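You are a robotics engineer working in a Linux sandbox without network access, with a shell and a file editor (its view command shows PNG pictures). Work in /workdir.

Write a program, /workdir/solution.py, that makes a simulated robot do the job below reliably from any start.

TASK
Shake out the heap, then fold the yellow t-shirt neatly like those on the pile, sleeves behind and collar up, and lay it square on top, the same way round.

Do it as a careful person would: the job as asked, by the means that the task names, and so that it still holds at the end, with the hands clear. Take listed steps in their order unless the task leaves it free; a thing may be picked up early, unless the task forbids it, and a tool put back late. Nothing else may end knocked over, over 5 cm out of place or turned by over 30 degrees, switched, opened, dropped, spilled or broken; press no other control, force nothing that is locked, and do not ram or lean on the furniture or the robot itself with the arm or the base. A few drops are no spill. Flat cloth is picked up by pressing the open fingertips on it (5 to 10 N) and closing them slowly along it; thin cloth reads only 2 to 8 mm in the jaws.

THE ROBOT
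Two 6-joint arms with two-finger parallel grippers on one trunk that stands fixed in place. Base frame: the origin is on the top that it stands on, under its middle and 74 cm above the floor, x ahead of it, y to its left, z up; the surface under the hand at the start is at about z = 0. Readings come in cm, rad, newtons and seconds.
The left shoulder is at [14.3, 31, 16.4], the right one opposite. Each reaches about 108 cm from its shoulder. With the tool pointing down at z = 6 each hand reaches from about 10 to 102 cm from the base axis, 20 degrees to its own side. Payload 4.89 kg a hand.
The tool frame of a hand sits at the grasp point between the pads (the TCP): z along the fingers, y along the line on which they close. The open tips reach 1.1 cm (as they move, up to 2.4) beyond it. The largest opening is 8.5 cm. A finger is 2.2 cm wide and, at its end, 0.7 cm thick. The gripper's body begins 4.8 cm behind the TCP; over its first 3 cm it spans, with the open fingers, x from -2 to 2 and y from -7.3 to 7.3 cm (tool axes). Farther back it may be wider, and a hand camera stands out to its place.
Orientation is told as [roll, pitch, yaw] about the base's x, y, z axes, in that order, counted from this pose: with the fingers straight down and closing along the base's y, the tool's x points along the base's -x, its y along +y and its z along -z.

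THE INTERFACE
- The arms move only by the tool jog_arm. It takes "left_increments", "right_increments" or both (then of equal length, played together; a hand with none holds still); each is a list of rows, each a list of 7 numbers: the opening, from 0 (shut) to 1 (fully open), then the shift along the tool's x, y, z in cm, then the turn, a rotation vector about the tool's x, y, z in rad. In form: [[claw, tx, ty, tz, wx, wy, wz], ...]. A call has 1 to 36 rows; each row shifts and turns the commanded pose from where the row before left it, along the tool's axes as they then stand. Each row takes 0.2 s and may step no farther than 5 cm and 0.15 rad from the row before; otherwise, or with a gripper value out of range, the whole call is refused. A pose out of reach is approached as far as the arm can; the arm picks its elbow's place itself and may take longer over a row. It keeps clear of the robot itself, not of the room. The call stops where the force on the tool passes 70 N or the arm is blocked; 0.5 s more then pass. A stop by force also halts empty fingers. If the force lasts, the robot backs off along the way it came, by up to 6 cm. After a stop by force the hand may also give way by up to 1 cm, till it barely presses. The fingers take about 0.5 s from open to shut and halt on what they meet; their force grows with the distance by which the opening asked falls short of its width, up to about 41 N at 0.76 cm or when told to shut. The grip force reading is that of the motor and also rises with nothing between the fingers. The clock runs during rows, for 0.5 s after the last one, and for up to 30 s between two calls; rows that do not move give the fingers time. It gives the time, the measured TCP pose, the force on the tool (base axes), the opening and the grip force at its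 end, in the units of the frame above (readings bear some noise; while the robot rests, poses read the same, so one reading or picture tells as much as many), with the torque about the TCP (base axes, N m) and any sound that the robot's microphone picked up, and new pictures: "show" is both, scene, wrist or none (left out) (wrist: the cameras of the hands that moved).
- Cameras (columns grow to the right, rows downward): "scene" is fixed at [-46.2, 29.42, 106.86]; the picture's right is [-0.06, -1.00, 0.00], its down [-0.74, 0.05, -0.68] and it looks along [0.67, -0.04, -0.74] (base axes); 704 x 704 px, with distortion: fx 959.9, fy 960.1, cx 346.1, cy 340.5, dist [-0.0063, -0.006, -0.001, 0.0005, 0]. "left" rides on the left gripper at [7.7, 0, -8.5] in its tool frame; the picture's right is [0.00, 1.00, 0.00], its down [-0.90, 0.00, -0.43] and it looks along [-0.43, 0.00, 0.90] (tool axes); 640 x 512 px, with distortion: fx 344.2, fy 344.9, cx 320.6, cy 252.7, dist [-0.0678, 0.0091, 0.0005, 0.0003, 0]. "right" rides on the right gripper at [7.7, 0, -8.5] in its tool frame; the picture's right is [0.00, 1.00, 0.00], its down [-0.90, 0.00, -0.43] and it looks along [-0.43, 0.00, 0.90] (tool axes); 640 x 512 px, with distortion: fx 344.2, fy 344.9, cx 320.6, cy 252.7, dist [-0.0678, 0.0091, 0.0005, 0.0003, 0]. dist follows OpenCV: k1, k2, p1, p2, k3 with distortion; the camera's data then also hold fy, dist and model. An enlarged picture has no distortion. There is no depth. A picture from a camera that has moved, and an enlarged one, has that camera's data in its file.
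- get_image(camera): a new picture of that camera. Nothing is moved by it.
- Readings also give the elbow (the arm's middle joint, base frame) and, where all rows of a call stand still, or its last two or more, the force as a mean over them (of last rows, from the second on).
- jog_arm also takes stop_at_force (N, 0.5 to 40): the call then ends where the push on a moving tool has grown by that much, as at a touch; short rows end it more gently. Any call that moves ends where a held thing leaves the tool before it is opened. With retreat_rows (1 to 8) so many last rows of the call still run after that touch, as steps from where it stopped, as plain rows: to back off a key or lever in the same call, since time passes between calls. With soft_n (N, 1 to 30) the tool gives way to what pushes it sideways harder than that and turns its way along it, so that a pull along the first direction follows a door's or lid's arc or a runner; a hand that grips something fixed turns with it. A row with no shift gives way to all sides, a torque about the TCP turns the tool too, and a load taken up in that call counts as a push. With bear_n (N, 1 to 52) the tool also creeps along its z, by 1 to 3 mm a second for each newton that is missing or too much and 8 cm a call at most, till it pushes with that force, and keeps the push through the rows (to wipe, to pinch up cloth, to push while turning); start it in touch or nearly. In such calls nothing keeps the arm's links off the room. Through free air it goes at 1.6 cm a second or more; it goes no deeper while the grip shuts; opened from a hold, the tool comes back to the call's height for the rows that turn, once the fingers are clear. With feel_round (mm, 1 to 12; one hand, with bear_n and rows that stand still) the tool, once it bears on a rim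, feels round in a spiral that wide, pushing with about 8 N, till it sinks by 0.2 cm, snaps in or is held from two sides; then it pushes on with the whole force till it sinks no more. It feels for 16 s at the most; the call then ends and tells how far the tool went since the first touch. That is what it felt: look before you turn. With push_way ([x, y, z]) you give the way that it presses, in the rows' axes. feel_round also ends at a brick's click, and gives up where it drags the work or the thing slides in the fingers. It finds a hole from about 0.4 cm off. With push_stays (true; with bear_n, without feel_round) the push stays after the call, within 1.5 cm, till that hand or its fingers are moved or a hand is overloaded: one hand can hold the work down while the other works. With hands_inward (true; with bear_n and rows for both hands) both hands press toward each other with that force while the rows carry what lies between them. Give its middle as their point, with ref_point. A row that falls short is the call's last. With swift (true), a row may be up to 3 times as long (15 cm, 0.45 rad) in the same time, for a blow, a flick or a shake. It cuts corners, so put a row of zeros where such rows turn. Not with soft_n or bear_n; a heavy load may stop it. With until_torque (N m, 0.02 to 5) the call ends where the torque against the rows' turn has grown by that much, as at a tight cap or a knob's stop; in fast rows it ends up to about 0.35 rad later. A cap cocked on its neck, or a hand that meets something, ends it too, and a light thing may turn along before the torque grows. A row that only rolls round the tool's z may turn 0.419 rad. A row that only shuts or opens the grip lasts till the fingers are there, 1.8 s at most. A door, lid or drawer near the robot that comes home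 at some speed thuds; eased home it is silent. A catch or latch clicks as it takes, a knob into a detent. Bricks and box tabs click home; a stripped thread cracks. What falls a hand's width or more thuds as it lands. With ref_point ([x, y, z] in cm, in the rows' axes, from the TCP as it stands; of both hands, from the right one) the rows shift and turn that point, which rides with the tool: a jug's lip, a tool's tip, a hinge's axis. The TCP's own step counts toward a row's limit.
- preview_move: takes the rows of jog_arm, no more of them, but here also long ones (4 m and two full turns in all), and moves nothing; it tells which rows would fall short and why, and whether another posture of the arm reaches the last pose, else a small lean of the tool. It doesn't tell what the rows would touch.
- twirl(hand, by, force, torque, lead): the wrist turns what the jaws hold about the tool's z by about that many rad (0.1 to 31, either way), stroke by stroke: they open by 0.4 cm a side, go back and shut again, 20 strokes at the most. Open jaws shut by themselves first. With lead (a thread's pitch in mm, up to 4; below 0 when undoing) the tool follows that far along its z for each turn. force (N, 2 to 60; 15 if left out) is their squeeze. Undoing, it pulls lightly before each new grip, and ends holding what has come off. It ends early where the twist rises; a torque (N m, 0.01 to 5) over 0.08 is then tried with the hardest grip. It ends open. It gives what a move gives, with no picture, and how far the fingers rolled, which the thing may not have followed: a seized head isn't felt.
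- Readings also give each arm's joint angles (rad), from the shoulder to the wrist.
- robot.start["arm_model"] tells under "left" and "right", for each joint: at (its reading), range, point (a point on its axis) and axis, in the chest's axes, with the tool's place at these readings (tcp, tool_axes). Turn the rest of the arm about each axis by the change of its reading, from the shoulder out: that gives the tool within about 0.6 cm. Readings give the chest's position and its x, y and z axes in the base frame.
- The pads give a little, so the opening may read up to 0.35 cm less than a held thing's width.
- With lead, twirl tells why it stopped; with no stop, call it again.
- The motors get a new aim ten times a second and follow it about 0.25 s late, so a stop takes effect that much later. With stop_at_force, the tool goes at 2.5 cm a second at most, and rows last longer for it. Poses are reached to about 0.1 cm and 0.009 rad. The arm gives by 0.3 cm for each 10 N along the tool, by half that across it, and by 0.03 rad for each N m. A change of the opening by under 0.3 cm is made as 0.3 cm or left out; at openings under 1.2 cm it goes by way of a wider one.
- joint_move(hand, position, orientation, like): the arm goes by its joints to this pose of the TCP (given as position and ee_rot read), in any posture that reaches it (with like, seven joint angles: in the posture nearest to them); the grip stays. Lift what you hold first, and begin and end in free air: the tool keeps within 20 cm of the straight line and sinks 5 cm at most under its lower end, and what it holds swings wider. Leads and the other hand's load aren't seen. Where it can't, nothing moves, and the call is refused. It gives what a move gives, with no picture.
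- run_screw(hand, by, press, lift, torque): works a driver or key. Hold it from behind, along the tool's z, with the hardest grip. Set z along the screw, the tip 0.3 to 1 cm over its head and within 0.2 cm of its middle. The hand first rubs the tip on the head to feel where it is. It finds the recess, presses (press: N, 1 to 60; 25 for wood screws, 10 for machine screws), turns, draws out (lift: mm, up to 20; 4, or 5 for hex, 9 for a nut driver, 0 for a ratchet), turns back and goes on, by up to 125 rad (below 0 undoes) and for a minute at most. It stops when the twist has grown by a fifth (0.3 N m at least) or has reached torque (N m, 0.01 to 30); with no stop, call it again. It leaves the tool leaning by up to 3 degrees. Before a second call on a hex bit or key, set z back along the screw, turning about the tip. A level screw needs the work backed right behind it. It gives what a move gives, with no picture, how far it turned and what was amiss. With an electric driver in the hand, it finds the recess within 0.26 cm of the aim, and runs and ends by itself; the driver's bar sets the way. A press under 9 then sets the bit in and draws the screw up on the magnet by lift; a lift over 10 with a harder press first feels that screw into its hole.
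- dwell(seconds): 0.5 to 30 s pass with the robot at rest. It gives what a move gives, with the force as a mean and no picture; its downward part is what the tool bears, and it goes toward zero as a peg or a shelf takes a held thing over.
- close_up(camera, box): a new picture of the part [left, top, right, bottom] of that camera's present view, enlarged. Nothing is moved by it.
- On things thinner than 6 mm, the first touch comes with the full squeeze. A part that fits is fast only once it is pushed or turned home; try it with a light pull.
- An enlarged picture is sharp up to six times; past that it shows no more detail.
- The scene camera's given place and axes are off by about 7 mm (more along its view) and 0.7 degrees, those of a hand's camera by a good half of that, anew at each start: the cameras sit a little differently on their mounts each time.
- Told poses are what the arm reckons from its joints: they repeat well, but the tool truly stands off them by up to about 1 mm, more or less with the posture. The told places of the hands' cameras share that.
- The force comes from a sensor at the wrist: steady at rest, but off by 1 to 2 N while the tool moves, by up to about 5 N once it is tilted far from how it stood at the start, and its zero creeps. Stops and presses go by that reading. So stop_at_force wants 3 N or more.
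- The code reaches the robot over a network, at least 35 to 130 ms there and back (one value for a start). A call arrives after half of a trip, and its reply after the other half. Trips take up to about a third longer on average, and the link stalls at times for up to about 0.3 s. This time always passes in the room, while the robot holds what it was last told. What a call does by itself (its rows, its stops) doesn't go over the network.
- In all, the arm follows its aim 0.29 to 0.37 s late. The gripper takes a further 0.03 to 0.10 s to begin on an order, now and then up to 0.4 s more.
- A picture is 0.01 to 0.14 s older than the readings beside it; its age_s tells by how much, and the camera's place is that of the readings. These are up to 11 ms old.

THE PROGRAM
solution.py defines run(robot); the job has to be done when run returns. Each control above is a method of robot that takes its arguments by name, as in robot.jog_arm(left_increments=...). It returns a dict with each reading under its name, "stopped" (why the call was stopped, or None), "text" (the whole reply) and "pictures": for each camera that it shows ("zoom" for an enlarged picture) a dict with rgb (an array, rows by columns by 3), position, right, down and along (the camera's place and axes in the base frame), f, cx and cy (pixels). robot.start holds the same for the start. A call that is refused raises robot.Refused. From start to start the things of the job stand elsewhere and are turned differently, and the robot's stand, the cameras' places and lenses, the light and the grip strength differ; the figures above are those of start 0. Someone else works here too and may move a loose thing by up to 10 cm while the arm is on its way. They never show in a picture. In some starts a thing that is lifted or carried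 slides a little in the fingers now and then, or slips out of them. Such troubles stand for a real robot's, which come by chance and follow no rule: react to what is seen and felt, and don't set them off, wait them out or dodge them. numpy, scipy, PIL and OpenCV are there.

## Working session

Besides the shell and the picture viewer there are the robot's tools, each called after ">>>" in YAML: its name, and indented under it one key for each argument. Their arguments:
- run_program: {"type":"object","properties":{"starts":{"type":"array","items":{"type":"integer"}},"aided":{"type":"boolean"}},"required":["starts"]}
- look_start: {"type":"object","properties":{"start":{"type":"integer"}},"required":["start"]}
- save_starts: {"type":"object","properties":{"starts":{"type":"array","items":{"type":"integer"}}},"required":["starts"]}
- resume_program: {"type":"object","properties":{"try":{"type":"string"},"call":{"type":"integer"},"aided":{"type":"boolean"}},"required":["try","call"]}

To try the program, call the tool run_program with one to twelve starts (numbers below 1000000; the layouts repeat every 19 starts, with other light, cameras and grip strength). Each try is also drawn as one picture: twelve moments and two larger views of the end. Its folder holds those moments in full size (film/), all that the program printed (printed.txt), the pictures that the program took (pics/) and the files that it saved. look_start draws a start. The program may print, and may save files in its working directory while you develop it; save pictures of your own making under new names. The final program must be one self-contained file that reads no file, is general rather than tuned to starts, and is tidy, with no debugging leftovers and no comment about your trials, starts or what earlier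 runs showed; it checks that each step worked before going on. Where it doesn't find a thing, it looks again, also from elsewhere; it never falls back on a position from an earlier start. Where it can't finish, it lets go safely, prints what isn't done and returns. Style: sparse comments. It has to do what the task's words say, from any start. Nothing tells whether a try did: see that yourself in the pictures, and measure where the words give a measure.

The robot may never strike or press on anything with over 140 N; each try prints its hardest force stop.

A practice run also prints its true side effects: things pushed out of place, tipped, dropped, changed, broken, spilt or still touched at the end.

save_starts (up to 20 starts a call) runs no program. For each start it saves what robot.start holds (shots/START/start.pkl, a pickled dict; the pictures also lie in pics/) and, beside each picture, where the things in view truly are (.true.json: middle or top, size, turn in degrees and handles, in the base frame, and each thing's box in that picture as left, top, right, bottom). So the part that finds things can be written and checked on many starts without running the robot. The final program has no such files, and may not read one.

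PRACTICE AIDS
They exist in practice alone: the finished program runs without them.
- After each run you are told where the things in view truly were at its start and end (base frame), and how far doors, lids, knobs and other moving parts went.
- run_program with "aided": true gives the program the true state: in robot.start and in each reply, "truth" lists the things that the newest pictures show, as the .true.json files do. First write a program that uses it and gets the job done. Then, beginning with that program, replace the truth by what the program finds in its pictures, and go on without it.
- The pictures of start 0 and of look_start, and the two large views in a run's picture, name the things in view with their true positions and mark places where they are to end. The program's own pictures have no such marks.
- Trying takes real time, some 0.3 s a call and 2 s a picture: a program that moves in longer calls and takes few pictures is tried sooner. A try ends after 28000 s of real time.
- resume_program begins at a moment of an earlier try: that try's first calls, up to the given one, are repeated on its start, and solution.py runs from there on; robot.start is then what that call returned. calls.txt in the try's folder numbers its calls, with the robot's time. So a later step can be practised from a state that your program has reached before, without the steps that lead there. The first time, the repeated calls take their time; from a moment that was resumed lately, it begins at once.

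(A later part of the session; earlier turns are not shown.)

```bash
cd /workdir; ls; wc -l src/*.py; cat src/a_motion.py
```

```text
__pycache__
pics
runs
shots
solution.py
src
start0
tools
variants.json
view
   388 src/a_motion.py
   324 src/a_motion_old.py
   332 src/b_see.py
    75 src/b_see_old.py
   113 src/base.py
   657 src/c_job.py
    57 src/dbg.py
    50 src/dbg_old.py
    14 src/e1.py
    69 src/e10.py
    74 src/e11.py
    75 src/e12.py
    63 src/e13.py
    73 src/e14.py
   116 src/e15.py
    24 src/e2.py
    39 src/e3.py
    68 src/e4.py
    20 src/e5.py
    23 src/e6.py
    52 src/e7.py
    20 src/e8.py
    35 src/e9.py
    29 src/ex.py
    47 src/ex2.py
    17 src/x0.py
    36 src/x1.py
    13 src/x2.py
    44 src/x3.py
    23 src/x4.py
    52 src/x5.py
  3022 total
"""Shakes out a heaped t-shirt, folds it and lays it on the pile. Lengths in cm, base frame."""
from itertools import chain, permutations, product

import cv2
import numpy as np
from scipy import ndimage
from scipy.optimize import least_squares
from scipy.spatial.transform import Rotation
from scipy.stats import theilslopes

HANDS = ("left", "right")
OTHER = {"left": "right", "right": "left"}
UP = np.array([0.0, 0.0, 1.0])
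DOWN = np.diag([-1.0, 1.0, -1.0])
FULL_OPENING = 8.5


class Trouble(Exception):
    pass


def vec(*values):
    return np.array(values, float)


def at(xy, z):
    return vec(xy[0], xy[1], z)


def unit(v):
    return v / np.maximum(np.linalg.norm(v, axis=-1, keepdims=True), 1e-9)


def perp(v):
    return vec(-v[1], v[0])


def heading(v):
    return float(np.degrees(np.arctan2(v[1], v[0])))


def direction(degrees):
    return vec(np.cos(np.radians(degrees)), np.sin(np.radians(degrees)))


def wrap(degrees, period=360.0):
    return (degrees + period / 2) % period - period / 2


def spin(axis, angle):
    return cv2.Rodrigues(np.asarray(axis, float) * angle)[0]


def rotvec(R):
    return Rotation.from_matrix(R).as_rotvec()


def tool(yaw=0.0, lean=0.0, roll=0.0):
    """Tool axes: fingers down, leaning by `lean` degrees towards the heading `yaw`, closing across it."""
    return Rotation.from_euler("xyz", [roll, -lean, yaw], degrees=True).as_matrix() @ DOWN


def tipped(R, way, degrees):
    """The same tool with its fingers swung towards the level direction `way`."""
    return spin(np.cross(-UP, at(unit(way), 0)), np.radians(degrees)) @ R


def blend(a, b, t):
    return a[0] + (b[0] - a[0]) * t, turned(a[1], b[1], t), b[2]


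def tips(p, R, claw=0.0):
    """The pose that puts the shut fingertips at p."""
    return p - 2.4 * R[:, 2], R, claw


def turned(R, Q, t):
    return spin(rotvec(Q @ R.T), t) @ R


def tip_reach(opening):
    """How far the fingertips stand beyond the TCP."""
    return np.sqrt(5.7 ** 2 - (opening / 2 - 0.6) ** 2) - 3.3


# ---------------------------------------------------------------- arm model

class Arm:
    """Kinematics and a capsule outline of one arm, for many joint settings at once."""
    JOINTS = [0, 1, 3, 4, 5, 6]
    # base, shoulder, upper arm, elbow, forearm, three wrist links, palm, camera, sensor box, knuckles, fingertips
    RADII = vec(7.2, 6.2, 5.4, 6.0, 4.2, 4.2, 4.2, 4.2, 2.2, 2.2, 2.0, 1.3, 1.0)
    # The room that the robot keeps between the hand's parts and the arm's base, and between them and the forearm.
    GUARD, FOREARM_GUARD = vec(1.0, 1.0, 3.0, 1.3, 2.0, 0.0, 3.2), vec(0.0, 4.0, 0.0, 0.0, 0.0)

    def __init__(self, model, chest):
        self.zero = np.array(model["at"])[self.JOINTS]
        self.limits = np.array(model["range"])[self.JOINTS]
        self.points = np.array(model["point"])[self.JOINTS] + chest
        self.axes = np.array([unit(a) for a in np.array(model["axis"])[self.JOINTS]])
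        self.skew = np.array([np.cross(np.eye(3), a) for a in self.axes])
        self.tcp = np.array(model["tcp"]) + chest
        self.tool = Rotation.from_matrix(np.array(model["tool_axes"]).T).as_matrix()

    def forward(self, q):
        angle = (q - self.zero)[..., None, None]
        turns = np.eye(3) + np.sin(angle) * self.skew + (1 - np.cos(angle)) * (self.skew @ self.skew)
        R, t, points, axes = np.eye(3), np.zeros((len(q), 3)), np.zeros((len(q), 6, 3)), np.zeros((len(q), 6, 3))
        for i in range(6):
            points[:, i], axes[:, i] = R @ self.points[i] + t, R @ self.axes[i]
            R = R @ turns[:, i]
            t = points[:, i] - R @ self.points[i]
        return R @ self.tcp + t, R @ self.tool, points, axes

    def inverse(self, p, R, q):
        for _ in range(10):
            x, Q, points, axes = self.forward(q)
            miss = np.hstack([p - x, 10 * np.cross(Q, R, axis=1).sum(2)])
            if np.abs(miss).max() < 0.1:
                break
            J = np.dstack([np.cross(axes, x[:, None] - points), 20 * axes])
            step = (J @ np.linalg.solve(J.transpose(0, 2, 1) @ J + np.eye(6), miss[..., None]))[..., 0]
            q = np.clip(q + step / np.maximum(1, np.abs(step).max(1, keepdims=True) / 0.4), *self.limits.T)
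        return q, np.linalg.norm(miss, axis=1)

    def links(self, q, claw):
        x, R, P, _ = self.forward(q)
        X, Y, Z = R.transpose(2, 0, 1)
        P, claw = P.transpose(1, 0, 2), np.reshape(claw, (-1, 1))
        inward = unit(P[1] - P[0])
        elbow, palm, heel = P[2] + 13.1 * inward, (3.6 + 1.6 * claw) * Y, (1.5 + 4.0 * claw) * Y
        return np.array([(P[0] - 16 * UP, P[0] + UP), (P[0], P[1] + 1.5 * inward), (P[1], elbow),
                         (elbow + 1.5 * inward, P[2]), (P[2], P[3]), (P[3] - 1.8 * inward, P[4]),
                         (P[4] - 1.8 * unit(P[5] - P[4]), P[5]), (P[5] - 1.8 * Z, x - 14 * Z),
                         (x - 7 * Z - palm, x - 7 * Z + palm),
                         (x - 12 * Z + 3 * X, x - 10.5 * Z + 9.5 * X),
                         (x - 9.5 * Z - 4.5 * X, x - 13 * Z - 4.5 * X),
                         (x - 3.3 * Z - heel, x - 3.3 * Z + heel), (x - 4.3 * claw * Y, x + 4.3 * claw * Y)]).transpose(2, 0, 1, 3)


MAST = np.array([[(0, 0, 0), (0, 0, 3)], [(-6, 0, 11), (6, 0, 11)], [(-2, 0, 10), (-16, 0, 70)]], float)
MAST_RADII = vec(5.5, 3.0, 2.5)


def gap(A, ra, B, rb):
    """Least distance between two sets of capsules, for each leading index."""
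    def dot(u, v):
        return np.einsum("...k,...k", u, v)
    a, b = (A[..., 1, :] - A[..., 0, :])[..., :, None, :], (B[..., 1, :] - B[..., 0, :])[..., None, :, :]
    r = A[..., :, None, 0, :] - B[..., None, :, 0, :]
    aa, bb, ab, ar, br = dot(a, a) + 1e-6, dot(b, b) + 1e-6, dot(a, b), dot(a, r), dot(b, r)
    s = np.clip((ab * br - ar * bb) / (aa * bb - ab * ab), 0, 1)
    t = np.clip((ab * s + br) / bb, 0, 1)
    s = np.clip((ab * t - ar) / aa, 0, 1)
    return (np.linalg.norm(r + s[..., None] * a - t[..., None] * b, axis=-1) - ra[:, None] - rb).min((-1, -2))


# ---------------------------------------------------------------- moving

READY = {"left": (vec(40, 26, 32), tool(-20, -5), None), "right": (vec(40, -18, 32), tool(20, -5), None)}


class Hands:
    def __init__(self, robot):
        self.robot = robot
        self.now = robot.start
        if "arm_model" not in self.now:  #dbg
            self.now = dict(self.now, arm_model=pickle.load(open("/workdir/shots/14/start.pkl", "rb"))["arm_model"])  #dbg
        chest = vec(*self.now["chest position"])
        self.arms = {h: Arm(self.now["arm_model"][h], chest) for h in HANDS}
        self.claw = {h: float(np.clip(self.width(h) / FULL_OPENING, 0, 1)) for h in HANDS}
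        self.walls, self.pile = vec(99, 99), None
        self.snags = {h: [] for h in HANDS}

    def holds(self, hand):
        return self.claw[hand] == 0 and self.width(hand) > 0.11

    def width(self, hand):
        return self.now[hand + "_width"]

    def force(self, hand):
        return vec(*self.now[hand + "_force"])

    def position(self, hand):
        return vec(*self.now[hand + "_position"])

    def axes(self, hand):
        return Rotation.from_euler("xyz", self.now[hand + "_ee_rot"]).as_matrix() @ DOWN

    def pose(self, hand):
        return self.position(hand), self.axes(hand), self.claw[hand]

    def backed(self, hand, distance):
        """The way point that lies so far back along the fingers."""
        return (self.position(hand) - distance * self.axes(hand)[:, 2],)

    def joints(self, hand):
        return vec(*self.now[hand + "_joint angles"])[Arm.JOINTS]

    def room(self, links):
        """Clearance of one arm from the walls, the table, the pile, the mast and itself."""
        r = Arm.RADII
        pile = np.full(len(links), 99.0)
        if self.pile:
            points = links[:, 1:, :1] + np.linspace(0, 1, 5)[:, None] * (links[:, 1:, 1:] - links[:, 1:, :1])
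            pile = (self.pile.outside(points) - r[1:, None]).min((1, 2))
        x, y = self.walls + (-1.5, 1.2)
        rails = np.array([[(*end, z), (x, y, z)] for end in ((x, -90), (-50, y)) for z in (13, 17)])
        walls = np.minimum((self.walls + (-1, 1.5) - links[:, 2:, :, :2] - r[2:, None, None]).min((1, 2, 3)),
                           gap(links[:, 2:], r[2:], rails, np.full(4, 3.0)))
        return np.min([pile, walls, 4 * walls - 1.5, gap(links[:, 2:], r[2:], MAST, MAST_RADII),
                       (links[:, 3:11, :, 2] - r[3:11, None]).min((1, 2)) + 1.5,
                       gap(links[:, 6:], r[6:] + Arm.GUARD, links[:, :3], r[:3]),
                       gap(links[:, 8:], r[8:] + Arm.FOREARM_GUARD, links[:, 4:5], r[4:5])], 0)

    def follow(self, hand, paths, lead=0):
        """The arm's links along equally long paths, and each path's own clearance (far below zero when out of reach)."""
        arm = self.arms[hand]
        P, R, claw = (np.array([[pose[k] for pose in path] for path in paths]) for k in range(3))
        q = np.tile(self.joints(hand), (len(paths), 1))
        p0, R0, _ = self.pose(hand)
        turn = Rotation.from_matrix(R[:, 0] @ R0.T).as_rotvec()
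        for k in np.arange(1, lead) / lead:
            q, _ = arm.inverse(p0 + k * (P[:, 0] - p0), Rotation.from_rotvec(k * turn).as_matrix() @ R0, q)
        settings, misses = [], []
        for i in range(P.shape[1]):
            q, miss = arm.inverse(P[:, i], R[:, i], q)
            settings.append(q)
            misses.append(miss)
        q, miss = np.stack(settings, 1).reshape(-1, 6), np.stack(misses, 1).ravel()
        links = arm.links(q, claw.ravel())
        slack = np.c_[q - arm.limits[:, 0], arm.limits[:, 1] - q, q[:, 2] - 0.15, 2.66 - q[:, 2], np.abs(np.sin(q[:, 4])) - 0.15].min(1)
        for snag in self.snags[hand]:
            slack = np.minimum(slack, np.abs(q - snag).max(1) / 2 - 0.15)
        room = np.where(miss > 0.5, -20 - miss, np.minimum(self.room(links), 2 + 20 * slack))
        return links.reshape(*claw.shape, *links.shape[1:]), room.reshape(claw.shape).min(1)

    @staticmethod
    def apart(one, other):
        return gap(one, Arm.RADII, other, Arm.RADII).min(-1) - 3

    def clearance(self, paths):
        followed = {h: self.follow(h, [paths.get(h) or [self.pose(h)]]) for h in HANDS}
        return min(*(followed[h][1][0] for h in paths), self.apart(followed["left"][0], followed["right"][0])[0])

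    def choose(self, options, enough=2.0):
        """Of each hand's (cost, way) options, those that are cheap and leave room; also how much room."""
        def penalty(room):
            return 2 * np.maximum(0, enough - room) + 6 * np.maximum(0, 0.6 - room)

        ranked = []
        for h, choices in options.items():
            cost = np.array([choice[0] for choice in choices])
            links, room = self.follow(h, [choice[1] for choice in choices], lead=5)
            if len(options) == 1:
                room = np.minimum(room, self.apart(links, self.follow(OTHER[h], [[self.pose(OTHER[h])]])[0]))
            cost = cost + penalty(room)
            order = np.argsort(cost)[:60]
            ranked.append((order, cost[order], links[order], room[order]))
        picks = np.indices([len(entry[0]) for entry in ranked]).reshape(len(ranked), -1)
        cost = sum(entry[1][pick] for entry, pick in zip(ranked, picks))
        room = np.min([entry[3][pick] for entry, pick in zip(ranked, picks)], 0)
        unchecked = np.full(len(room), len(ranked) > 1)
        while unchecked[np.argmin(cost)]:
            order = np.argsort(cost)
            batch = order[unchecked[order]][:30]
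            apart = self.apart(*(entry[2][pick[batch]] for entry, pick in zip(ranked, picks)))
            cost[batch] += penalty(apart)
            room[batch], unchecked[batch] = np.minimum(room[batch], apart), False
        best = np.argmin(cost)
        print("    choose: room %.1f cost %.1f" % (room[best], cost[best]))  #dbg
        return {h: options[h][entry[0][pick[best]]][1] for h, entry, pick in zip(options, ranked, picks)}, room[best]

    def trace(self, ways, step=4.8, turn=0.145, start=None):
        """Rows of poses through way points (position, axes, claw); what is left out stays as it was."""
        last = {h: self.pose(h) for h in ways} | (start or {})
        paths = {h: [] for h in ways}
        for i in range(max(map(len, ways.values()))):
            goal, rows = {}, 1
            for h, way in ways.items():
                given = (*way[i], None, None) if i < len(way) else (None,) * 3
                goal[h] = tuple(last[h][k] if given[k] is None else given[k] for k in range(3))
                rows = max(rows, np.linalg.norm(goal[h][0] - last[h][0]) / (step[i] if np.ndim(step) else step),
                           np.linalg.norm(rotvec(goal[h][1] @ last[h][1].T)) / turn)
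            rows = int(np.ceil(rows))
            for h in ways:
                paths[h] += [blend(last[h], goal[h], k / rows) for k in range(1, rows + 1)]
            last = goal
        return paths

    def play(self, paths, **options):
        """Runs the rows; tells whether the hands got to their end. A hand that is pushed hard or loses its cloth is trouble."""
        rows = max(map(len, paths.values()))
        holders = [h for h in HANDS if self.holds(h) and all(pose[2] == 0 for pose in paths.get(h, []))]
        most = 3 if options.get("swift") else 1
        for part in np.array_split(np.arange(rows), int(np.ceil(rows / 35))):
            increments = {}
            for h, path in paths.items():
                p, R, _ = self.pose(h)
                increments[h + "_increments"] = table = []
                for i in part:
                    target, axes, self.claw[h] = path[min(i, len(path) - 1)]
                    shift, turn = R.T @ (target - p), rotvec(R.T @ axes)
                    shift *= min(1, 4.99 * most / max(np.linalg.norm(shift), 1e-9))
                    turn *= min(1, 0.1495 * most / max(np.linalg.norm(turn), 1e-9))
                    table.append([float(v) for v in (self.claw[h], *shift, *turn)])
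                    p, R = p + R @ shift, R @ spin(turn, 1)
            self.now = self.robot.jog_arm(**increments, **options)
            stopped = self.now["stopped"]
            if stopped: print("stopped:", stopped[:150])  #dbg
            if stopped and "force" in stopped and "stop_at_force" not in options:
                raise Trouble("a hand ran into something")
            if not all(self.holds(h) for h in holders):
                raise Trouble("the shirt slipped out of a hand")
            if stopped:
                return False
        off = max(np.linalg.norm(self.position(h) - path[-1][0]) for h, path in paths.items())
        if off > 1.5 and "bear_n" not in options: print("fell short", round(off, 1), self.now.get("text", "")[:300])  #dbg
        return off < 1.5 or "bear_n" in options

    def go(self, ways, step=4.8):
        """Steadily through way points; where an arm is held up twice, back along them."""
        paths = self.trace(ways, step)
        room = self.clearance(paths)
        if room < 1.0: print("  tight", round(room, 1), why(self, paths))  #dbg
        if room < min(-1.5, self.clearance({h: [self.pose(h)] for h in ways}) - 1):
            raise Trouble("no clear way for the arms")
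        before, done = {h: self.pose(h) for h in ways}, 0
        for _ in range(2):
            if self.play({h: path[done:] for h, path in paths.items()}):
                return
            off = sum(np.linalg.norm([pose[0] - self.position(h) for pose in path], axis=1) for h, path in paths.items())
            if off[-1] < 3:
                return
            done = int(np.argmin(off))
        self.note_snags({h: path[-1] for h, path in paths.items()})
        self.play({h: [(*pose[:2], self.claw[h]) for pose in path[:done][::-1] + [before[h]]] for h, path in paths.items()})
        raise Trouble("an arm was held up")

    def note_snags(self, goals):
        """Remembers the postures in which arms were held up, so that later ways keep off them."""
        for h, goal in goals.items():
            if np.linalg.norm(self.position(h) - goal[0]) > 1.5:
                self.snags[h].append(self.joints(h))

    def route(self, goals):
        """Legs to one pose for each hand: straight, one hand after the other, or by a detour."""
        routes = [[goals]]
        if len(goals) > 1:
            routes += [[{h: goals[h]} for h in order] for order in (HANDS, HANDS[::-1])]
        routes += [[{h: READY[h] for h in via}, {h: goals.get(h, self.pose(h)) for h in {*goals, *via}}] for via in (HANDS[:1], HANDS[1:], HANDS)]
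        routes += [[{h: READY[h]} for h in order] + [{h: goals.get(h, self.pose(h)) for h in HANDS}] for order in (HANDS, HANDS[::-1])]
        enough, best = min(2.0, self.clearance({h: [self.pose(h)] for h in goals}) - 0.3), None
        for legs in routes:
            paths = self.trace({h: [leg.get(h, (None,)) for leg in legs] for h in HANDS if any(h in leg for leg in legs)}, 8, 0.3)
            room = self.clearance(paths)
            if not best or room > best[0] + 0.3:
                best = room, legs
                worst = paths  #dbg
            if room >= min(enough, self.clearance({h: path[-1:] for h, path in paths.items()}) - 0.3):
                break
        if best[0] < 1: print("  tight travel", round(best[0], 1), why(self, worst))  #dbg
        if best[0] < min(-1.5, enough - 1):
            raise Trouble("no clear way for the arms")
        return best[1]

    def travel(self, goals):
        """Quickly through free air; where an arm is held up, back a little and by another way."""
        for _ in range(3):
            for leg in self.route(goals):
                before = {h: self.pose(h) for h in leg}
                ways = {h: [goal] for h, goal in leg.items()}
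                if not (self.play(self.trace(ways, 9, 0.3), swift=True) or self.play(self.trace(ways))):
                    break
            else:
                return
            self.note_snags(leg)
            self.play(self.trace({h: [blend(self.pose(h), pose, 0.3)] for h, pose in before.items()}))
            self.play(self.trace({h: [blend(self.pose(h), READY[h], 0.5)] for h in before}))
        raise Trouble("an arm was held up")

    def picture(self, camera, box=None):
        if box is None:
            reply = self.robot.get_image(camera=camera)
        else:
            reply = self.robot.close_up(camera=camera, box=[int(v) for v in box])
        self.truth = reply.get("truth")  #dbg
        return reply["pictures"][camera if box is None else "zoom"]
```

```bash
cd /workdir; cat src/b_see.py; cat src/dbg.py
```

```text
# ---------------------------------------------------------------- seeing

def project(picture, points):
    d = np.asarray(points, float) - picture["position"]
    depth = np.maximum(d @ picture["along"], 1e-3)
    x, y = np.clip(d @ picture["right"] / depth, -2, 2), np.clip(d @ picture["down"] / depth, -2, 2)
    if picture.get("dist") is not None:
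        k1, k2, p1, p2, k3 = picture["dist"]
        r = x * x + y * y
        gain = 1 + r * (k1 + r * (k2 + r * k3))
        x, y = x * gain + 2 * p1 * x * y + p2 * (r + 2 * x * x), y * gain + p1 * (r + 2 * y * y) + 2 * p2 * x * y
    return np.stack([picture["cx"] + picture["f"] * x, picture["cy"] + picture.get("fy", picture["f"]) * y], -1)


def tidy(mask, operation, radius):
    disk = cv2.getStructuringElement(cv2.MORPH_ELLIPSE, (2 * int(radius) + 1,) * 2)
    return cv2.morphologyEx(mask.astype(np.uint8), operation, disk) > 0


def largest(mask):
    count, labels, stats, _ = cv2.connectedComponentsWithStats(mask.astype(np.uint8))
    return labels == 1 + np.argmax(stats[1:, cv2.CC_STAT_AREA]) if count > 1 else mask


def along(points, step):
    """Evenly spaced points on a line through the given ones."""
    points = np.asarray(points, float)
    run = np.r_[0, np.cumsum(np.linalg.norm(np.diff(points, axis=0), axis=1))]
    marks = np.linspace(0, run[-1], max(2, int(run[-1] / step) + 1))
    return np.stack([np.interp(marks, run, column) for column in points.T], -1)


class Frame:
    """Level coordinates (a, b): a along `axis` from `origin`, b to its left."""

    def __init__(self, origin, axis):
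        self.origin, self.axis, self.side = np.asarray(origin, float), unit(axis), perp(unit(axis))

    def place(self, ab):
        return self.origin + np.asarray(ab, float) @ np.array([self.axis, self.side])

    def local(self, xy):
        return (np.asarray(xy) - self.origin) @ np.array([self.axis, self.side]).T

    def moved(self, a=0.0, b=0.0, degrees=0.0):
        return Frame(self.place((a, b)), direction(heading(self.axis) + degrees))


class Plan:
    """A picture redrawn as a map of the level plane at height z; x runs up the map and y to its left."""
    SCALE = 6
    CORNER = vec(72, 85)
    SIZE = (80, 145)

    def __init__(self, picture, z, walls):
        self.picture, self.z, self.eye = picture, z, np.asarray(picture["position"])
        rows, columns = np.indices((self.SIZE[0] * self.SCALE, self.SIZE[1] * self.SCALE))
        self.xy = self.place(np.stack([columns, rows], -1))
        coarse = self.place(np.stack(np.meshgrid(*(np.arange(n) * self.SCALE + (self.SCALE - 1) / 2 for n in self.SIZE[::-1])), -1))
        uv = project(picture, np.dstack([coarse, np.full(self.SIZE, z)])).astype(np.float32)
        uv = cv2.resize(uv, None, fx=self.SCALE, fy=self.SCALE, interpolation=cv2.INTER_LINEAR)
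        height, width = picture["rgb"].shape[:2]
        rgb = cv2.remap(np.ascontiguousarray(picture["rgb"]), uv[..., 0], uv[..., 1], cv2.INTER_LINEAR).astype(np.float32)
        self.seen = (uv[..., 0] > 1) & (uv[..., 0] < width - 2) & (uv[..., 1] > 1) & (uv[..., 1] < height - 2)
        self.table = self.seen & (self.xy[..., 0] > -4) & (self.xy < walls + 1).all(-1)
        smooth = cv2.GaussianBlur(rgb, (0, 0), 0.8) + 4
        some = smooth[::4, ::4][self.table[::4, ::4]]
        plain = some[(some.min(-1) > 0.55 * some.max(-1)) & (some[:, 1] > 70)]
        self.colour = smooth / (np.median(plain, 0) if len(plain) > 50 else np.ones(3) * smooth.max()).astype(np.float32)

    def place(self, pixels):
        return self.CORNER - np.asarray(pixels, float)[..., ::-1] / self.SCALE

    def pixel(self, xy):
        return ((self.CORNER - np.asarray(xy)) * self.SCALE)[..., ::-1]

    def sample(self, image, xy):
        where = np.moveaxis(self.pixel(xy)[..., ::-1], -1, 0)
        return ndimage.map_coordinates(np.asarray(image, np.float32), where, order=1, mode="nearest")

    def raised(self, xy, z):
        """Where things that the plan shows at xy are if their height is z."""
        return self.eye[:2] + (xy - self.eye[:2]) * (self.eye[2] - z) / (self.eye[2] - self.z)

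    def lowered(self, xy, z):
        return self.eye[:2] + (xy - self.eye[:2]) * (self.eye[2] - self.z) / (self.eye[2] - z)

    def yellow(self):
        red, green, blue = np.moveaxis(self.colour, -1, 0)
        return tidy(self.table & (blue < 0.55 * green) & (red < 1.6 * green) & (green > 0.14), cv2.MORPH_OPEN, 1)

    def cloth(self):
        """The yellow shirt with its print, or None."""
        yellow = self.yellow()
        yellow &= largest(tidy(yellow, cv2.MORPH_CLOSE, self.SCALE))
        if yellow.sum() < 60 * self.SCALE ** 2:
            return None
        dark = (self.colour[..., 1] < 0.5) & tidy(yellow, cv2.MORPH_CLOSE, 3 * self.SCALE)
        whole = largest(tidy(yellow | dark, cv2.MORPH_CLOSE, 1))
        blots = tidy(dark & ~yellow, cv2.MORPH_OPEN, 0.6 * self.SCALE)
        return Shape(self, largest(tidy(yellow | blots, cv2.MORPH_CLOSE, 1) & whole), blots)

    def coloured(self):
        """The largest garment-sized patch of one strong colour other than the shirt's, or None."""
        tint = np.log(self.colour)
        tint -= tint.mean(-1, keepdims=True)
        strong = self.table & (np.linalg.norm(tint, axis=-1) > 0.3) & (self.colour.max(-1) > 0.25) & ~tidy(self.yellow(), cv2.MORPH_DILATE, 3)
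        _, labels, stats, _ = cv2.connectedComponentsWithStats(tidy(strong, cv2.MORPH_OPEN, 2 * self.SCALE).astype(np.uint8))
        patch = largest((stats[:, 2:4].max(1) < 40 * self.SCALE)[labels])
        if patch.sum() < 60 * self.SCALE ** 2:
            return None
        hue = np.median(tint[patch], 0)
        share = tint @ (hue / (hue @ hue))
        alike = self.table & (share > 0.5) & (np.linalg.norm(tint - share[..., None] * hue, axis=-1) < 0.3) & (self.colour.max(-1) > 0.2)
        return Shape(self, largest(tidy(alike & tidy(patch, cv2.MORPH_DILATE, self.SCALE), cv2.MORPH_OPEN, 3)))

    def walls(self):
        """Where the table ends ahead and to the left: at a dark joint, or else where the view ends."""
        light = np.where(self.seen & ~tidy(self.yellow(), cv2.MORPH_DILATE, 15), np.log(self.colour.mean(-1)), np.nan)[::-1, ::-1]
        x, y = self.xy[::-1, 0, 0], self.xy[0, ::-1, 1]
        ends = []
        for places, strip in ((x, light[:, (y > -25) & (y < 40)]), (y, light[(x > 22) & (x < 56)].T)):
            usable = (places > 45) & (np.isfinite(strip).mean(1) > 0.2)
            places, profile = places[usable], np.nanmedian(strip[usable], 1)
            depth = ndimage.grey_closing(profile, 3 * self.SCALE) - profile
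            first = np.argmax(depth > 0.1)
            ends.append(places[first + np.argmax(depth[first:first + 9])] if depth.max() > 0.1 else places[-1])
        return vec(*ends)


class Shape:
    """A patch on a plan."""

    def __init__(self, plan, mask, blots=None):
        contour = max(cv2.findContours(mask.astype(np.uint8), cv2.RETR_EXTERNAL, cv2.CHAIN_APPROX_NONE)[0], key=len)
        self.plan, self.mask = plan, cv2.fillPoly(np.zeros(mask.shape, np.uint8), [contour], 1) > 0
        edge = ndimage.gaussian_filter1d(plan.place(contour[:, 0]), 1.2, axis=0, mode="wrap")
        edge = edge[::1 if cv2.contourArea(edge.astype(np.float32), True) > 0 else -1]
        self.outline = along(np.vstack([edge, edge[:1]]), 0.25)[:-1]
        self.points = plan.xy[::2, ::2][self.mask[::2, ::2]]
        self.area, self.middle = self.mask.sum() / plan.SCALE ** 2, self.points.mean(0)
        self.blots = None if blots is None else plan.xy[blots & self.mask]
        self.whole = plan.sample(tidy(plan.seen, cv2.MORPH_ERODE, 3), self.outline).min() > 0.5
        inner, outer = (cv2.distanceTransform(m.astype(np.uint8), cv2.DIST_L2, 5) for m in (self.mask, ~self.mask))
        self.depth = (inner - outer) / plan.SCALE

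    def inside(self, xy):
        """How far places lie within the outline."""
        return self.plan.sample(self.depth, xy)

    def nearest(self, xy):
        return self.outline[np.argmin(np.linalg.norm(self.outline - xy, axis=1))]

    def inward(self, xy, radius=4.0):
        return unit(self.points[np.linalg.norm(self.points - xy, axis=1) < radius].mean(0) - xy)

    def farthest(self, way):
        return self.outline[np.argmax(self.outline @ way)]

    def sharpness(self, span=6):
        """How far the outline turns outward at each of its points."""
        before, after = unit(self.outline - np.roll(self.outline, span, 0)), unit(np.roll(self.outline, -span, 0) - self.outline)
        return np.arctan2(before[:, 0] * after[:, 1] - before[:, 1] * after[:, 0], (before * after).sum(1))

    def corners(self):
        sharpness = self.sharpness(10)
        return self.outline[(sharpness > 0.6) & (sharpness == ndimage.maximum_filter1d(sharpness, 25, mode="wrap"))]

    def corner(self, xy, radius):
        """Index of the sharpest point of the outline near a place."""
        off = np.linalg.norm(self.outline - xy, axis=1)
        return int(np.argmax(np.where(off < off.min() + radius, self.sharpness(), -9)))

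    def fit(self, frame, model):
        """The frame, shifted and turned so that the model's points lie on the outline."""
        change = least_squares(lambda m: self.inside(frame.moved(*(m - 10)).place(model)), np.full(3, 10.0), loss="cauchy",
                               f_scale=0.7, diff_step=0.01, x_scale=(1, 1, 3), max_nfev=15).x
        return frame.moved(*(change - 10))

    def misfit(self, frame, model):
        return np.abs(self.inside(frame.place(model))).mean()

    def match(self, model, first, second):
        """Misfit and frame of the best place, heading away from the robot, for a piece of outline between two corners."""
        span, frames = np.linalg.norm(second - first), []
        for i in range(0, len(self.outline), 2):
            ahead = np.roll(self.outline, -i, 0)[:int(6 * span)]
            j = np.argmax(np.linalg.norm(ahead - ahead[0], axis=1) > span)
            axis = direction(heading(ahead[j] - ahead[0]) - heading(second - first))
            frames.append(Frame(ahead[0], axis).moved(*-first))

        def misfit(frames):
            return np.sqrt((np.minimum(np.abs(self.inside(np.array([f.place(model) for f in frames]))), 2) ** 2).mean(1))

        frames = [f for f in frames if f.axis[0] > -0.2] or frames
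        frames = [self.fit(frames[i], model) for i in np.argsort(misfit(frames))[:6]]
        blunt = np.maximum(0, 0.7 - self.sharpness())
        scores = misfit(frames) + [0.5 * sum(blunt[self.corner(f.place(p), 1.5)] for p in (first, second)) for f in frames]
        return scores.min(), frames[np.argmin(scores)]


# ---------------------------------------------------------------- the shirt and the pile

# Half the outline of the flat shirt as (a, b): a down from the line of the neck points, b to the side.
NAPE, NECK, SHOULDER, CUFF, CUFF_END, ARMPIT, HEM = (np.array(p, float) for p in (
    (1.6, 0), (0, 5.5), (5.7, 15.4), (13.5, 26.2), (21.4, 20.2), (19, 17.2), (47, 17.2)))


def mirrored(ab, side):
    return np.asarray(ab) * (1, side)


def both_sides(ab):
    return np.vstack([ab, mirrored(ab, -1)])


COLLAR = both_sides(along([NAPE, (1.2, 3), NECK, NECK + 0.65 * (SHOULDER - NECK)], 0.7))
YOKE = both_sides(along([NAPE, (1.2, 3), NECK, SHOULDER], 0.7))
ARM = np.vstack([along([(0.9, 2.5), NECK, NECK + 0.3 * (SHOULDER - NECK)], 0.5),
                 along([NECK, SHOULDER, CUFF, CUFF + 0.7 * (CUFF_END - CUFF)], 1.0)])


def find_neck(shape):
    """The frame of the neck and the side of the sleeve that showed it (0 if the collar or the hem did); or None."""
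    found = [(*shape.match(COLLAR, NECK, mirrored(NECK, -1)), 0),
             (*shape.match(ARM, CUFF, NECK), 1),
             (*shape.match(mirrored(ARM, -1), mirrored(NECK, -1), mirrored(CUFF, -1)), -1)]
    print("    neck fits", [round(float(f[0]), 2) for f in found])  #dbg
    misfit, frame, side = min(found, key=lambda f: f[0])
    if misfit < 0.52:
        return frame, side
    hem = find_hem(shape)
    if not hem:
        return None
    frame = Frame((hem[1] + hem[-1]) / 2, -perp(hem[1] - hem[-1]))
    a, b = frame.local(shape.outline).T
    frame = shape.fit(frame.moved(a.min(), np.mean(flanks(shape, frame, [a.min() + 4]))), YOKE)
    print("    yoke", round(shape.misfit(frame, YOKE), 2))  #dbg
    return (frame, 0) if shape.misfit(frame, YOKE) < 0.7 else None


def find_shoulders(shape, frame, side):
    """Places on the shoulders, by side, found along the outline from the neck points, and their b; or None."""
    outline, sharpness = shape.outline, shape.sharpness()
    first = side or 1
    necks = {first: shape.corner(frame.place(mirrored(NECK, first)), 1.5)}
    ahead = (necks[first] + first * np.arange(70)) % len(outline)
    ahead = ahead[np.abs(np.linalg.norm(outline[ahead] - outline[ahead[0]], axis=1) - 2 * NECK[1]) < 2.2]
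    if not len(ahead):
        return None
    necks[-first] = ahead[np.argmax(sharpness[ahead])]
    ways = {s: outline[(neck - s * np.arange(90)) % len(outline)] for s, neck in necks.items()}
    # A shoulder close to the far edge may lie under its sleeve; then both are taken nearer to the neck.
    for reach in np.arange(9, 4, -0.5):
        ends = {s: way[np.argmax(np.linalg.norm(way - way[0], axis=1) > reach)] for s, way in ways.items()}
        if max(end[0] for end in ends.values()) < outline[:, 0].max() - 7.5:
            break
    return (ends, NECK[1] + 0.87 * reach) if 0.75 < np.linalg.norm(ends[1] - ends[-1]) / (2 * NECK[1] + 1.75 * reach) < 1.2 else None


def find_hem(shape):
    """The corners of a straight edge of the hem's length at the far side, by side; or None."""
    ends = {s: shape.farthest(vec(1, 0.8 * s)) for s in (1, -1)}
    straight = np.abs(shape.inside(np.linspace(ends[1], ends[-1], 9))).max() < 2.5
    return ends if straight and shape.area > 1000 and -9 < np.linalg.norm(ends[1] - ends[-1]) - 2 * HEM[1] < 4 else None


def flanks(shape, frame, stations):
    """The b of the right and the left edge at these values of a."""
    a, b = frame.local(shape.outline).T
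    near = np.abs(a - np.reshape(stations, (-1, 1))) < 0.5
    return np.where(near, b, 99).min(1), np.where(near, b, -99).max(1)


def lies_flat(shape, frame):
    """The frame of the whole shirt if its body lies spread out, or None. The sleeves may be turned under."""
    stations = np.arange(25, 43.0)
    frame = shape.fit(frame, COLLAR)
    for _ in range(2):
        frame = frame.moved(degrees=np.degrees(np.median(np.mean(flanks(shape, frame, stations), 0) / stations)))
    right, left = flanks(shape, frame, stations)
    a, b = frame.local(shape.outline).T
    hem = a[(a > 30) & (np.abs(b) < 13)]
    print("    flat? widths", (left - right)[::4].round(1), "middles", ((left + right) / 2)[::4].round(1), "collar %.2f" % np.abs(shape.inside(frame.place(COLLAR))).mean(), "hem", np.percentile(hem, [0, 100]).round(1) if len(hem) else None, "sleeves", b.min().round(1), b.max().round(1), frame.origin.round(1), round(heading(frame.axis), 1))  #dbg
    wide = (left - right > 2 * HEM[1] - stations / 9).all() and np.abs(left + right).max() < 2.4
    long = len(hem) and hem.min() > HEM[0] - 2.5 and np.ptp(hem) < 2.5
    return frame if wide and long and shape.misfit(frame, COLLAR) < 0.8 else None


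def height_of(above, aside):
    """The height of a flat top that two shapes show, from the edge that is turned away from the second view."""
    normals = -unit(np.roll(aside.outline, -4, 0) - np.roll(aside.outline, 4, 0)) @ np.array([[0, 1], [-1, 0]])
    edge = aside.outline[normals @ unit(above.plan.eye[:2] - aside.plan.eye[:2]) > 0.7]
    heights = np.arange(1, 16, 0.1)
    return heights[np.argmin([np.median(np.abs(above.inside(above.plan.lowered(aside.plan.raised(edge, z), z)))) for z in heights])]


class Pile:
    """The top shirt of the pile: its frame (from the middle towards the collar), length, width and height."""

    RIM = 0.5  # the rounded, shaded edge that the colour patch leaves out

    def __init__(self, shape):
        middle, _, angle = cv2.minAreaRect(shape.outline.astype(np.float32))
        frames = [Frame(middle, direction(angle + turn)) for turn in (0, 90, 180, 270)]
        frame = max(frames, key=lambda f: self.collar_likeness(shape, f))
        for _ in range(2):
            a, b = frame.local(shape.outline).T
            flank = (a > 0.8 * a.min()) & (a < 0.55 * a.max())
            sides = [theilslopes(b[flank & (s * b > 0)], a[flank & (s * b > 0)])[:2] for s in (1, -1)]
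            slope, shift = np.mean(sides, 0)
            rear, front = np.median(a[(a < 0) & (np.abs(b) < 0.7 * b.max())]), np.percentile(a, 98.5)
            frame = frame.moved((rear + front) / 2, shift, np.degrees(slope))
        self.frame, self.shape, self.top = frame, shape, shape.plan.z + 1.5 * self.RIM
        self.length, self.width = front - rear + 2 * self.RIM, sides[0][1] - sides[1][1] + 2 * self.RIM

    @staticmethod
    def collar_likeness(shape, frame):
        """How clearly a dark seam runs in an arc at this end."""
        light, front = np.log(shape.plan.colour.mean(-1)), np.percentile(frame.local(shape.outline)[:, 0], 90)
        arc = np.array([direction(degrees) for degrees in range(120, 241, 5)])
        centres = np.array(list(product(front + np.arange(-2, 2, 0.25), np.arange(-1.5, 1.6, 0.5))))[:, None]
        inner, seam, outer = (shape.plan.sample(light, frame.place(centres + radius * arc)) for radius in (5.4, 6.3, 7.2))
        return np.median(np.minimum(inner, outer) - seam, axis=1).max()

    def outside(self, points):
        """Distance of points in space from the pile."""
        beyond = np.abs(self.frame.local(points[..., :2])) - vec(self.length, self.width) / 2
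        beyond = np.concatenate([beyond, points[..., 2:] - self.top], -1)
        return np.linalg.norm(np.maximum(beyond, 0), axis=-1) + np.minimum(beyond.max(-1), 0)


import pickle, time
T0 = time.time()
COUNT = [0]
def euler(R): return Rotation.from_matrix(R @ DOWN).as_euler("xyz", degrees=True).round(0)
def note(H, tag):
    L = H.now
    print(f"[{time.time()-T0:.0f}|{L['time_s']:.0f}] {tag}", *[f"{h[0]}{np.round(L[h+'_position'],1).tolist()} F{L[h+'_force']} w{L[h+'_width']}" for h in HANDS])
def tell(H):
    for t in H.truth or []:
        if t["name"].startswith("yellow"):
            print("    truth H", t["own_corners"][:2], "S", t["own_corners"][2:], "N", t["neck"], "open", t["lies_open"], "top", t["top_z"], *(("box", t["corners"]) if t["lies_open"] < 0.33 and t["centre"][2] > 6 else ()))
        if t["name"].startswith("folded blue") and t["centre"] != getattr(H, "blue", None):
            H.blue = t["centre"]; print("    truth blue", t["centre"], t["yaw"] + 90)
def keep(H, shape, tag):
    if not shape: return
    COUNT[0] += 1
    plan = shape.plan
    name = f"v{COUNT[0]:02d}_{tag}"
    pickle.dump(dict(plan.picture, truth=H.truth, walls=H.walls), open(name + ".pkl", "wb"))
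    im = np.clip(plan.colour * 190, 0, 255).astype(np.uint8)[..., ::-1].copy()
    cv2.polylines(im, [plan.pixel(shape.outline).round().astype(np.int32)], True, (0, 160, 0), 1)
    if H.pile:
        box = H.pile.frame.place(np.array([(1, 1), (1, -1), (-1, -1), (-1, 1)]) * (H.pile.length / 2, H.pile.width / 2))
        cv2.polylines(im, [plan.pixel(plan.lowered(box, plan.z if tag == "end" else H.pile.top)).round().astype(np.int32)], True, (255, 0, 255), 1)
    for t in H.truth or []:
        if t["name"].startswith("yellow"):
            for s, p in zip("HHSSN", t["own_corners"] + [t["neck"]]):
                u = plan.pixel(np.array(p[:2])).round().astype(int)
                cv2.circle(im, tuple(u.tolist()), 2, (255, 0, 0), -1); cv2.putText(im, s, tuple((u + 3).tolist()), 0, 0.45, (255, 0, 0), 1)
    cv2.imwrite(name + ".png", im[30:450, 160:780])
    print(f"  {name} area {shape.area:.0f}"); tell(H)
def why(H, paths):
    N = "base sh up el fore w1 w2 w3 palm cam box heel tips".split(); r = Arm.RADII; best = (99,)
    x, y = H.walls + (-1.5, 1.2)
    rails = np.array([[(*end, z), (x, y, z)] for end in ((x, -90), (-50, y)) for z in (13, 17)])
    F = {h: H.follow(h, [paths.get(h) or [H.pose(h)]]) for h in HANDS}
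    def see(g, *tag):
        nonlocal best
        i = int(np.argmin(g))
        if g[i] < best[0]: best = (round(float(g[i]), 1), *tag, i)
    for h in paths:
        L = F[h][0][0]
        for k in range(1, 13):
            see((H.walls + (-1, 1.5) - L[:, k, :, :2] - r[k]).min((1, 2)), h, "wall", N[k]); see(gap(L[:, k:k+1], r[k:k+1], rails, np.full(4, 3.0)), h, "rail", N[k]); see(gap(L[:, k:k+1], r[k:k+1], MAST, MAST_RADII), h, "mast", N[k])
            if H.pile: see((H.pile.outside(L[:, k, :1] + np.linspace(0, 1, 5)[:, None] * (L[:, k, 1:] - L[:, k, :1])) - r[k]).min(1), h, "pile", N[k])
            if 3 <= k < 11: see((L[:, k, :, 2] - r[k]).min(1) + 1.5, h, "table", N[k])
            if k >= 6: see(gap(L[:, k:k+1], r[k:k+1] + Arm.GUARD[k - 6], L[:, :3], r[:3]), h, "own", N[k])
            if k >= 8: see(gap(L[:, k:k+1], r[k:k+1] + Arm.FOREARM_GUARD[k - 8], L[:, 4:5], r[4:5]), h, "ownfore", N[k])
        see(F[h][1] + 0.05, h, "joint/reach")
    A, B = F["left"][0][0], F["right"][0][0]
    if H.apart(A, B) < best[0]:
        for a in range(13):
            for b in range(13):
                see(gap(A[:, a:a+1], r[a:a+1], B[:, b:b+1], r[b:b+1]) - 3, "arms", N[a] + "-" + N[b])
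    return best
```

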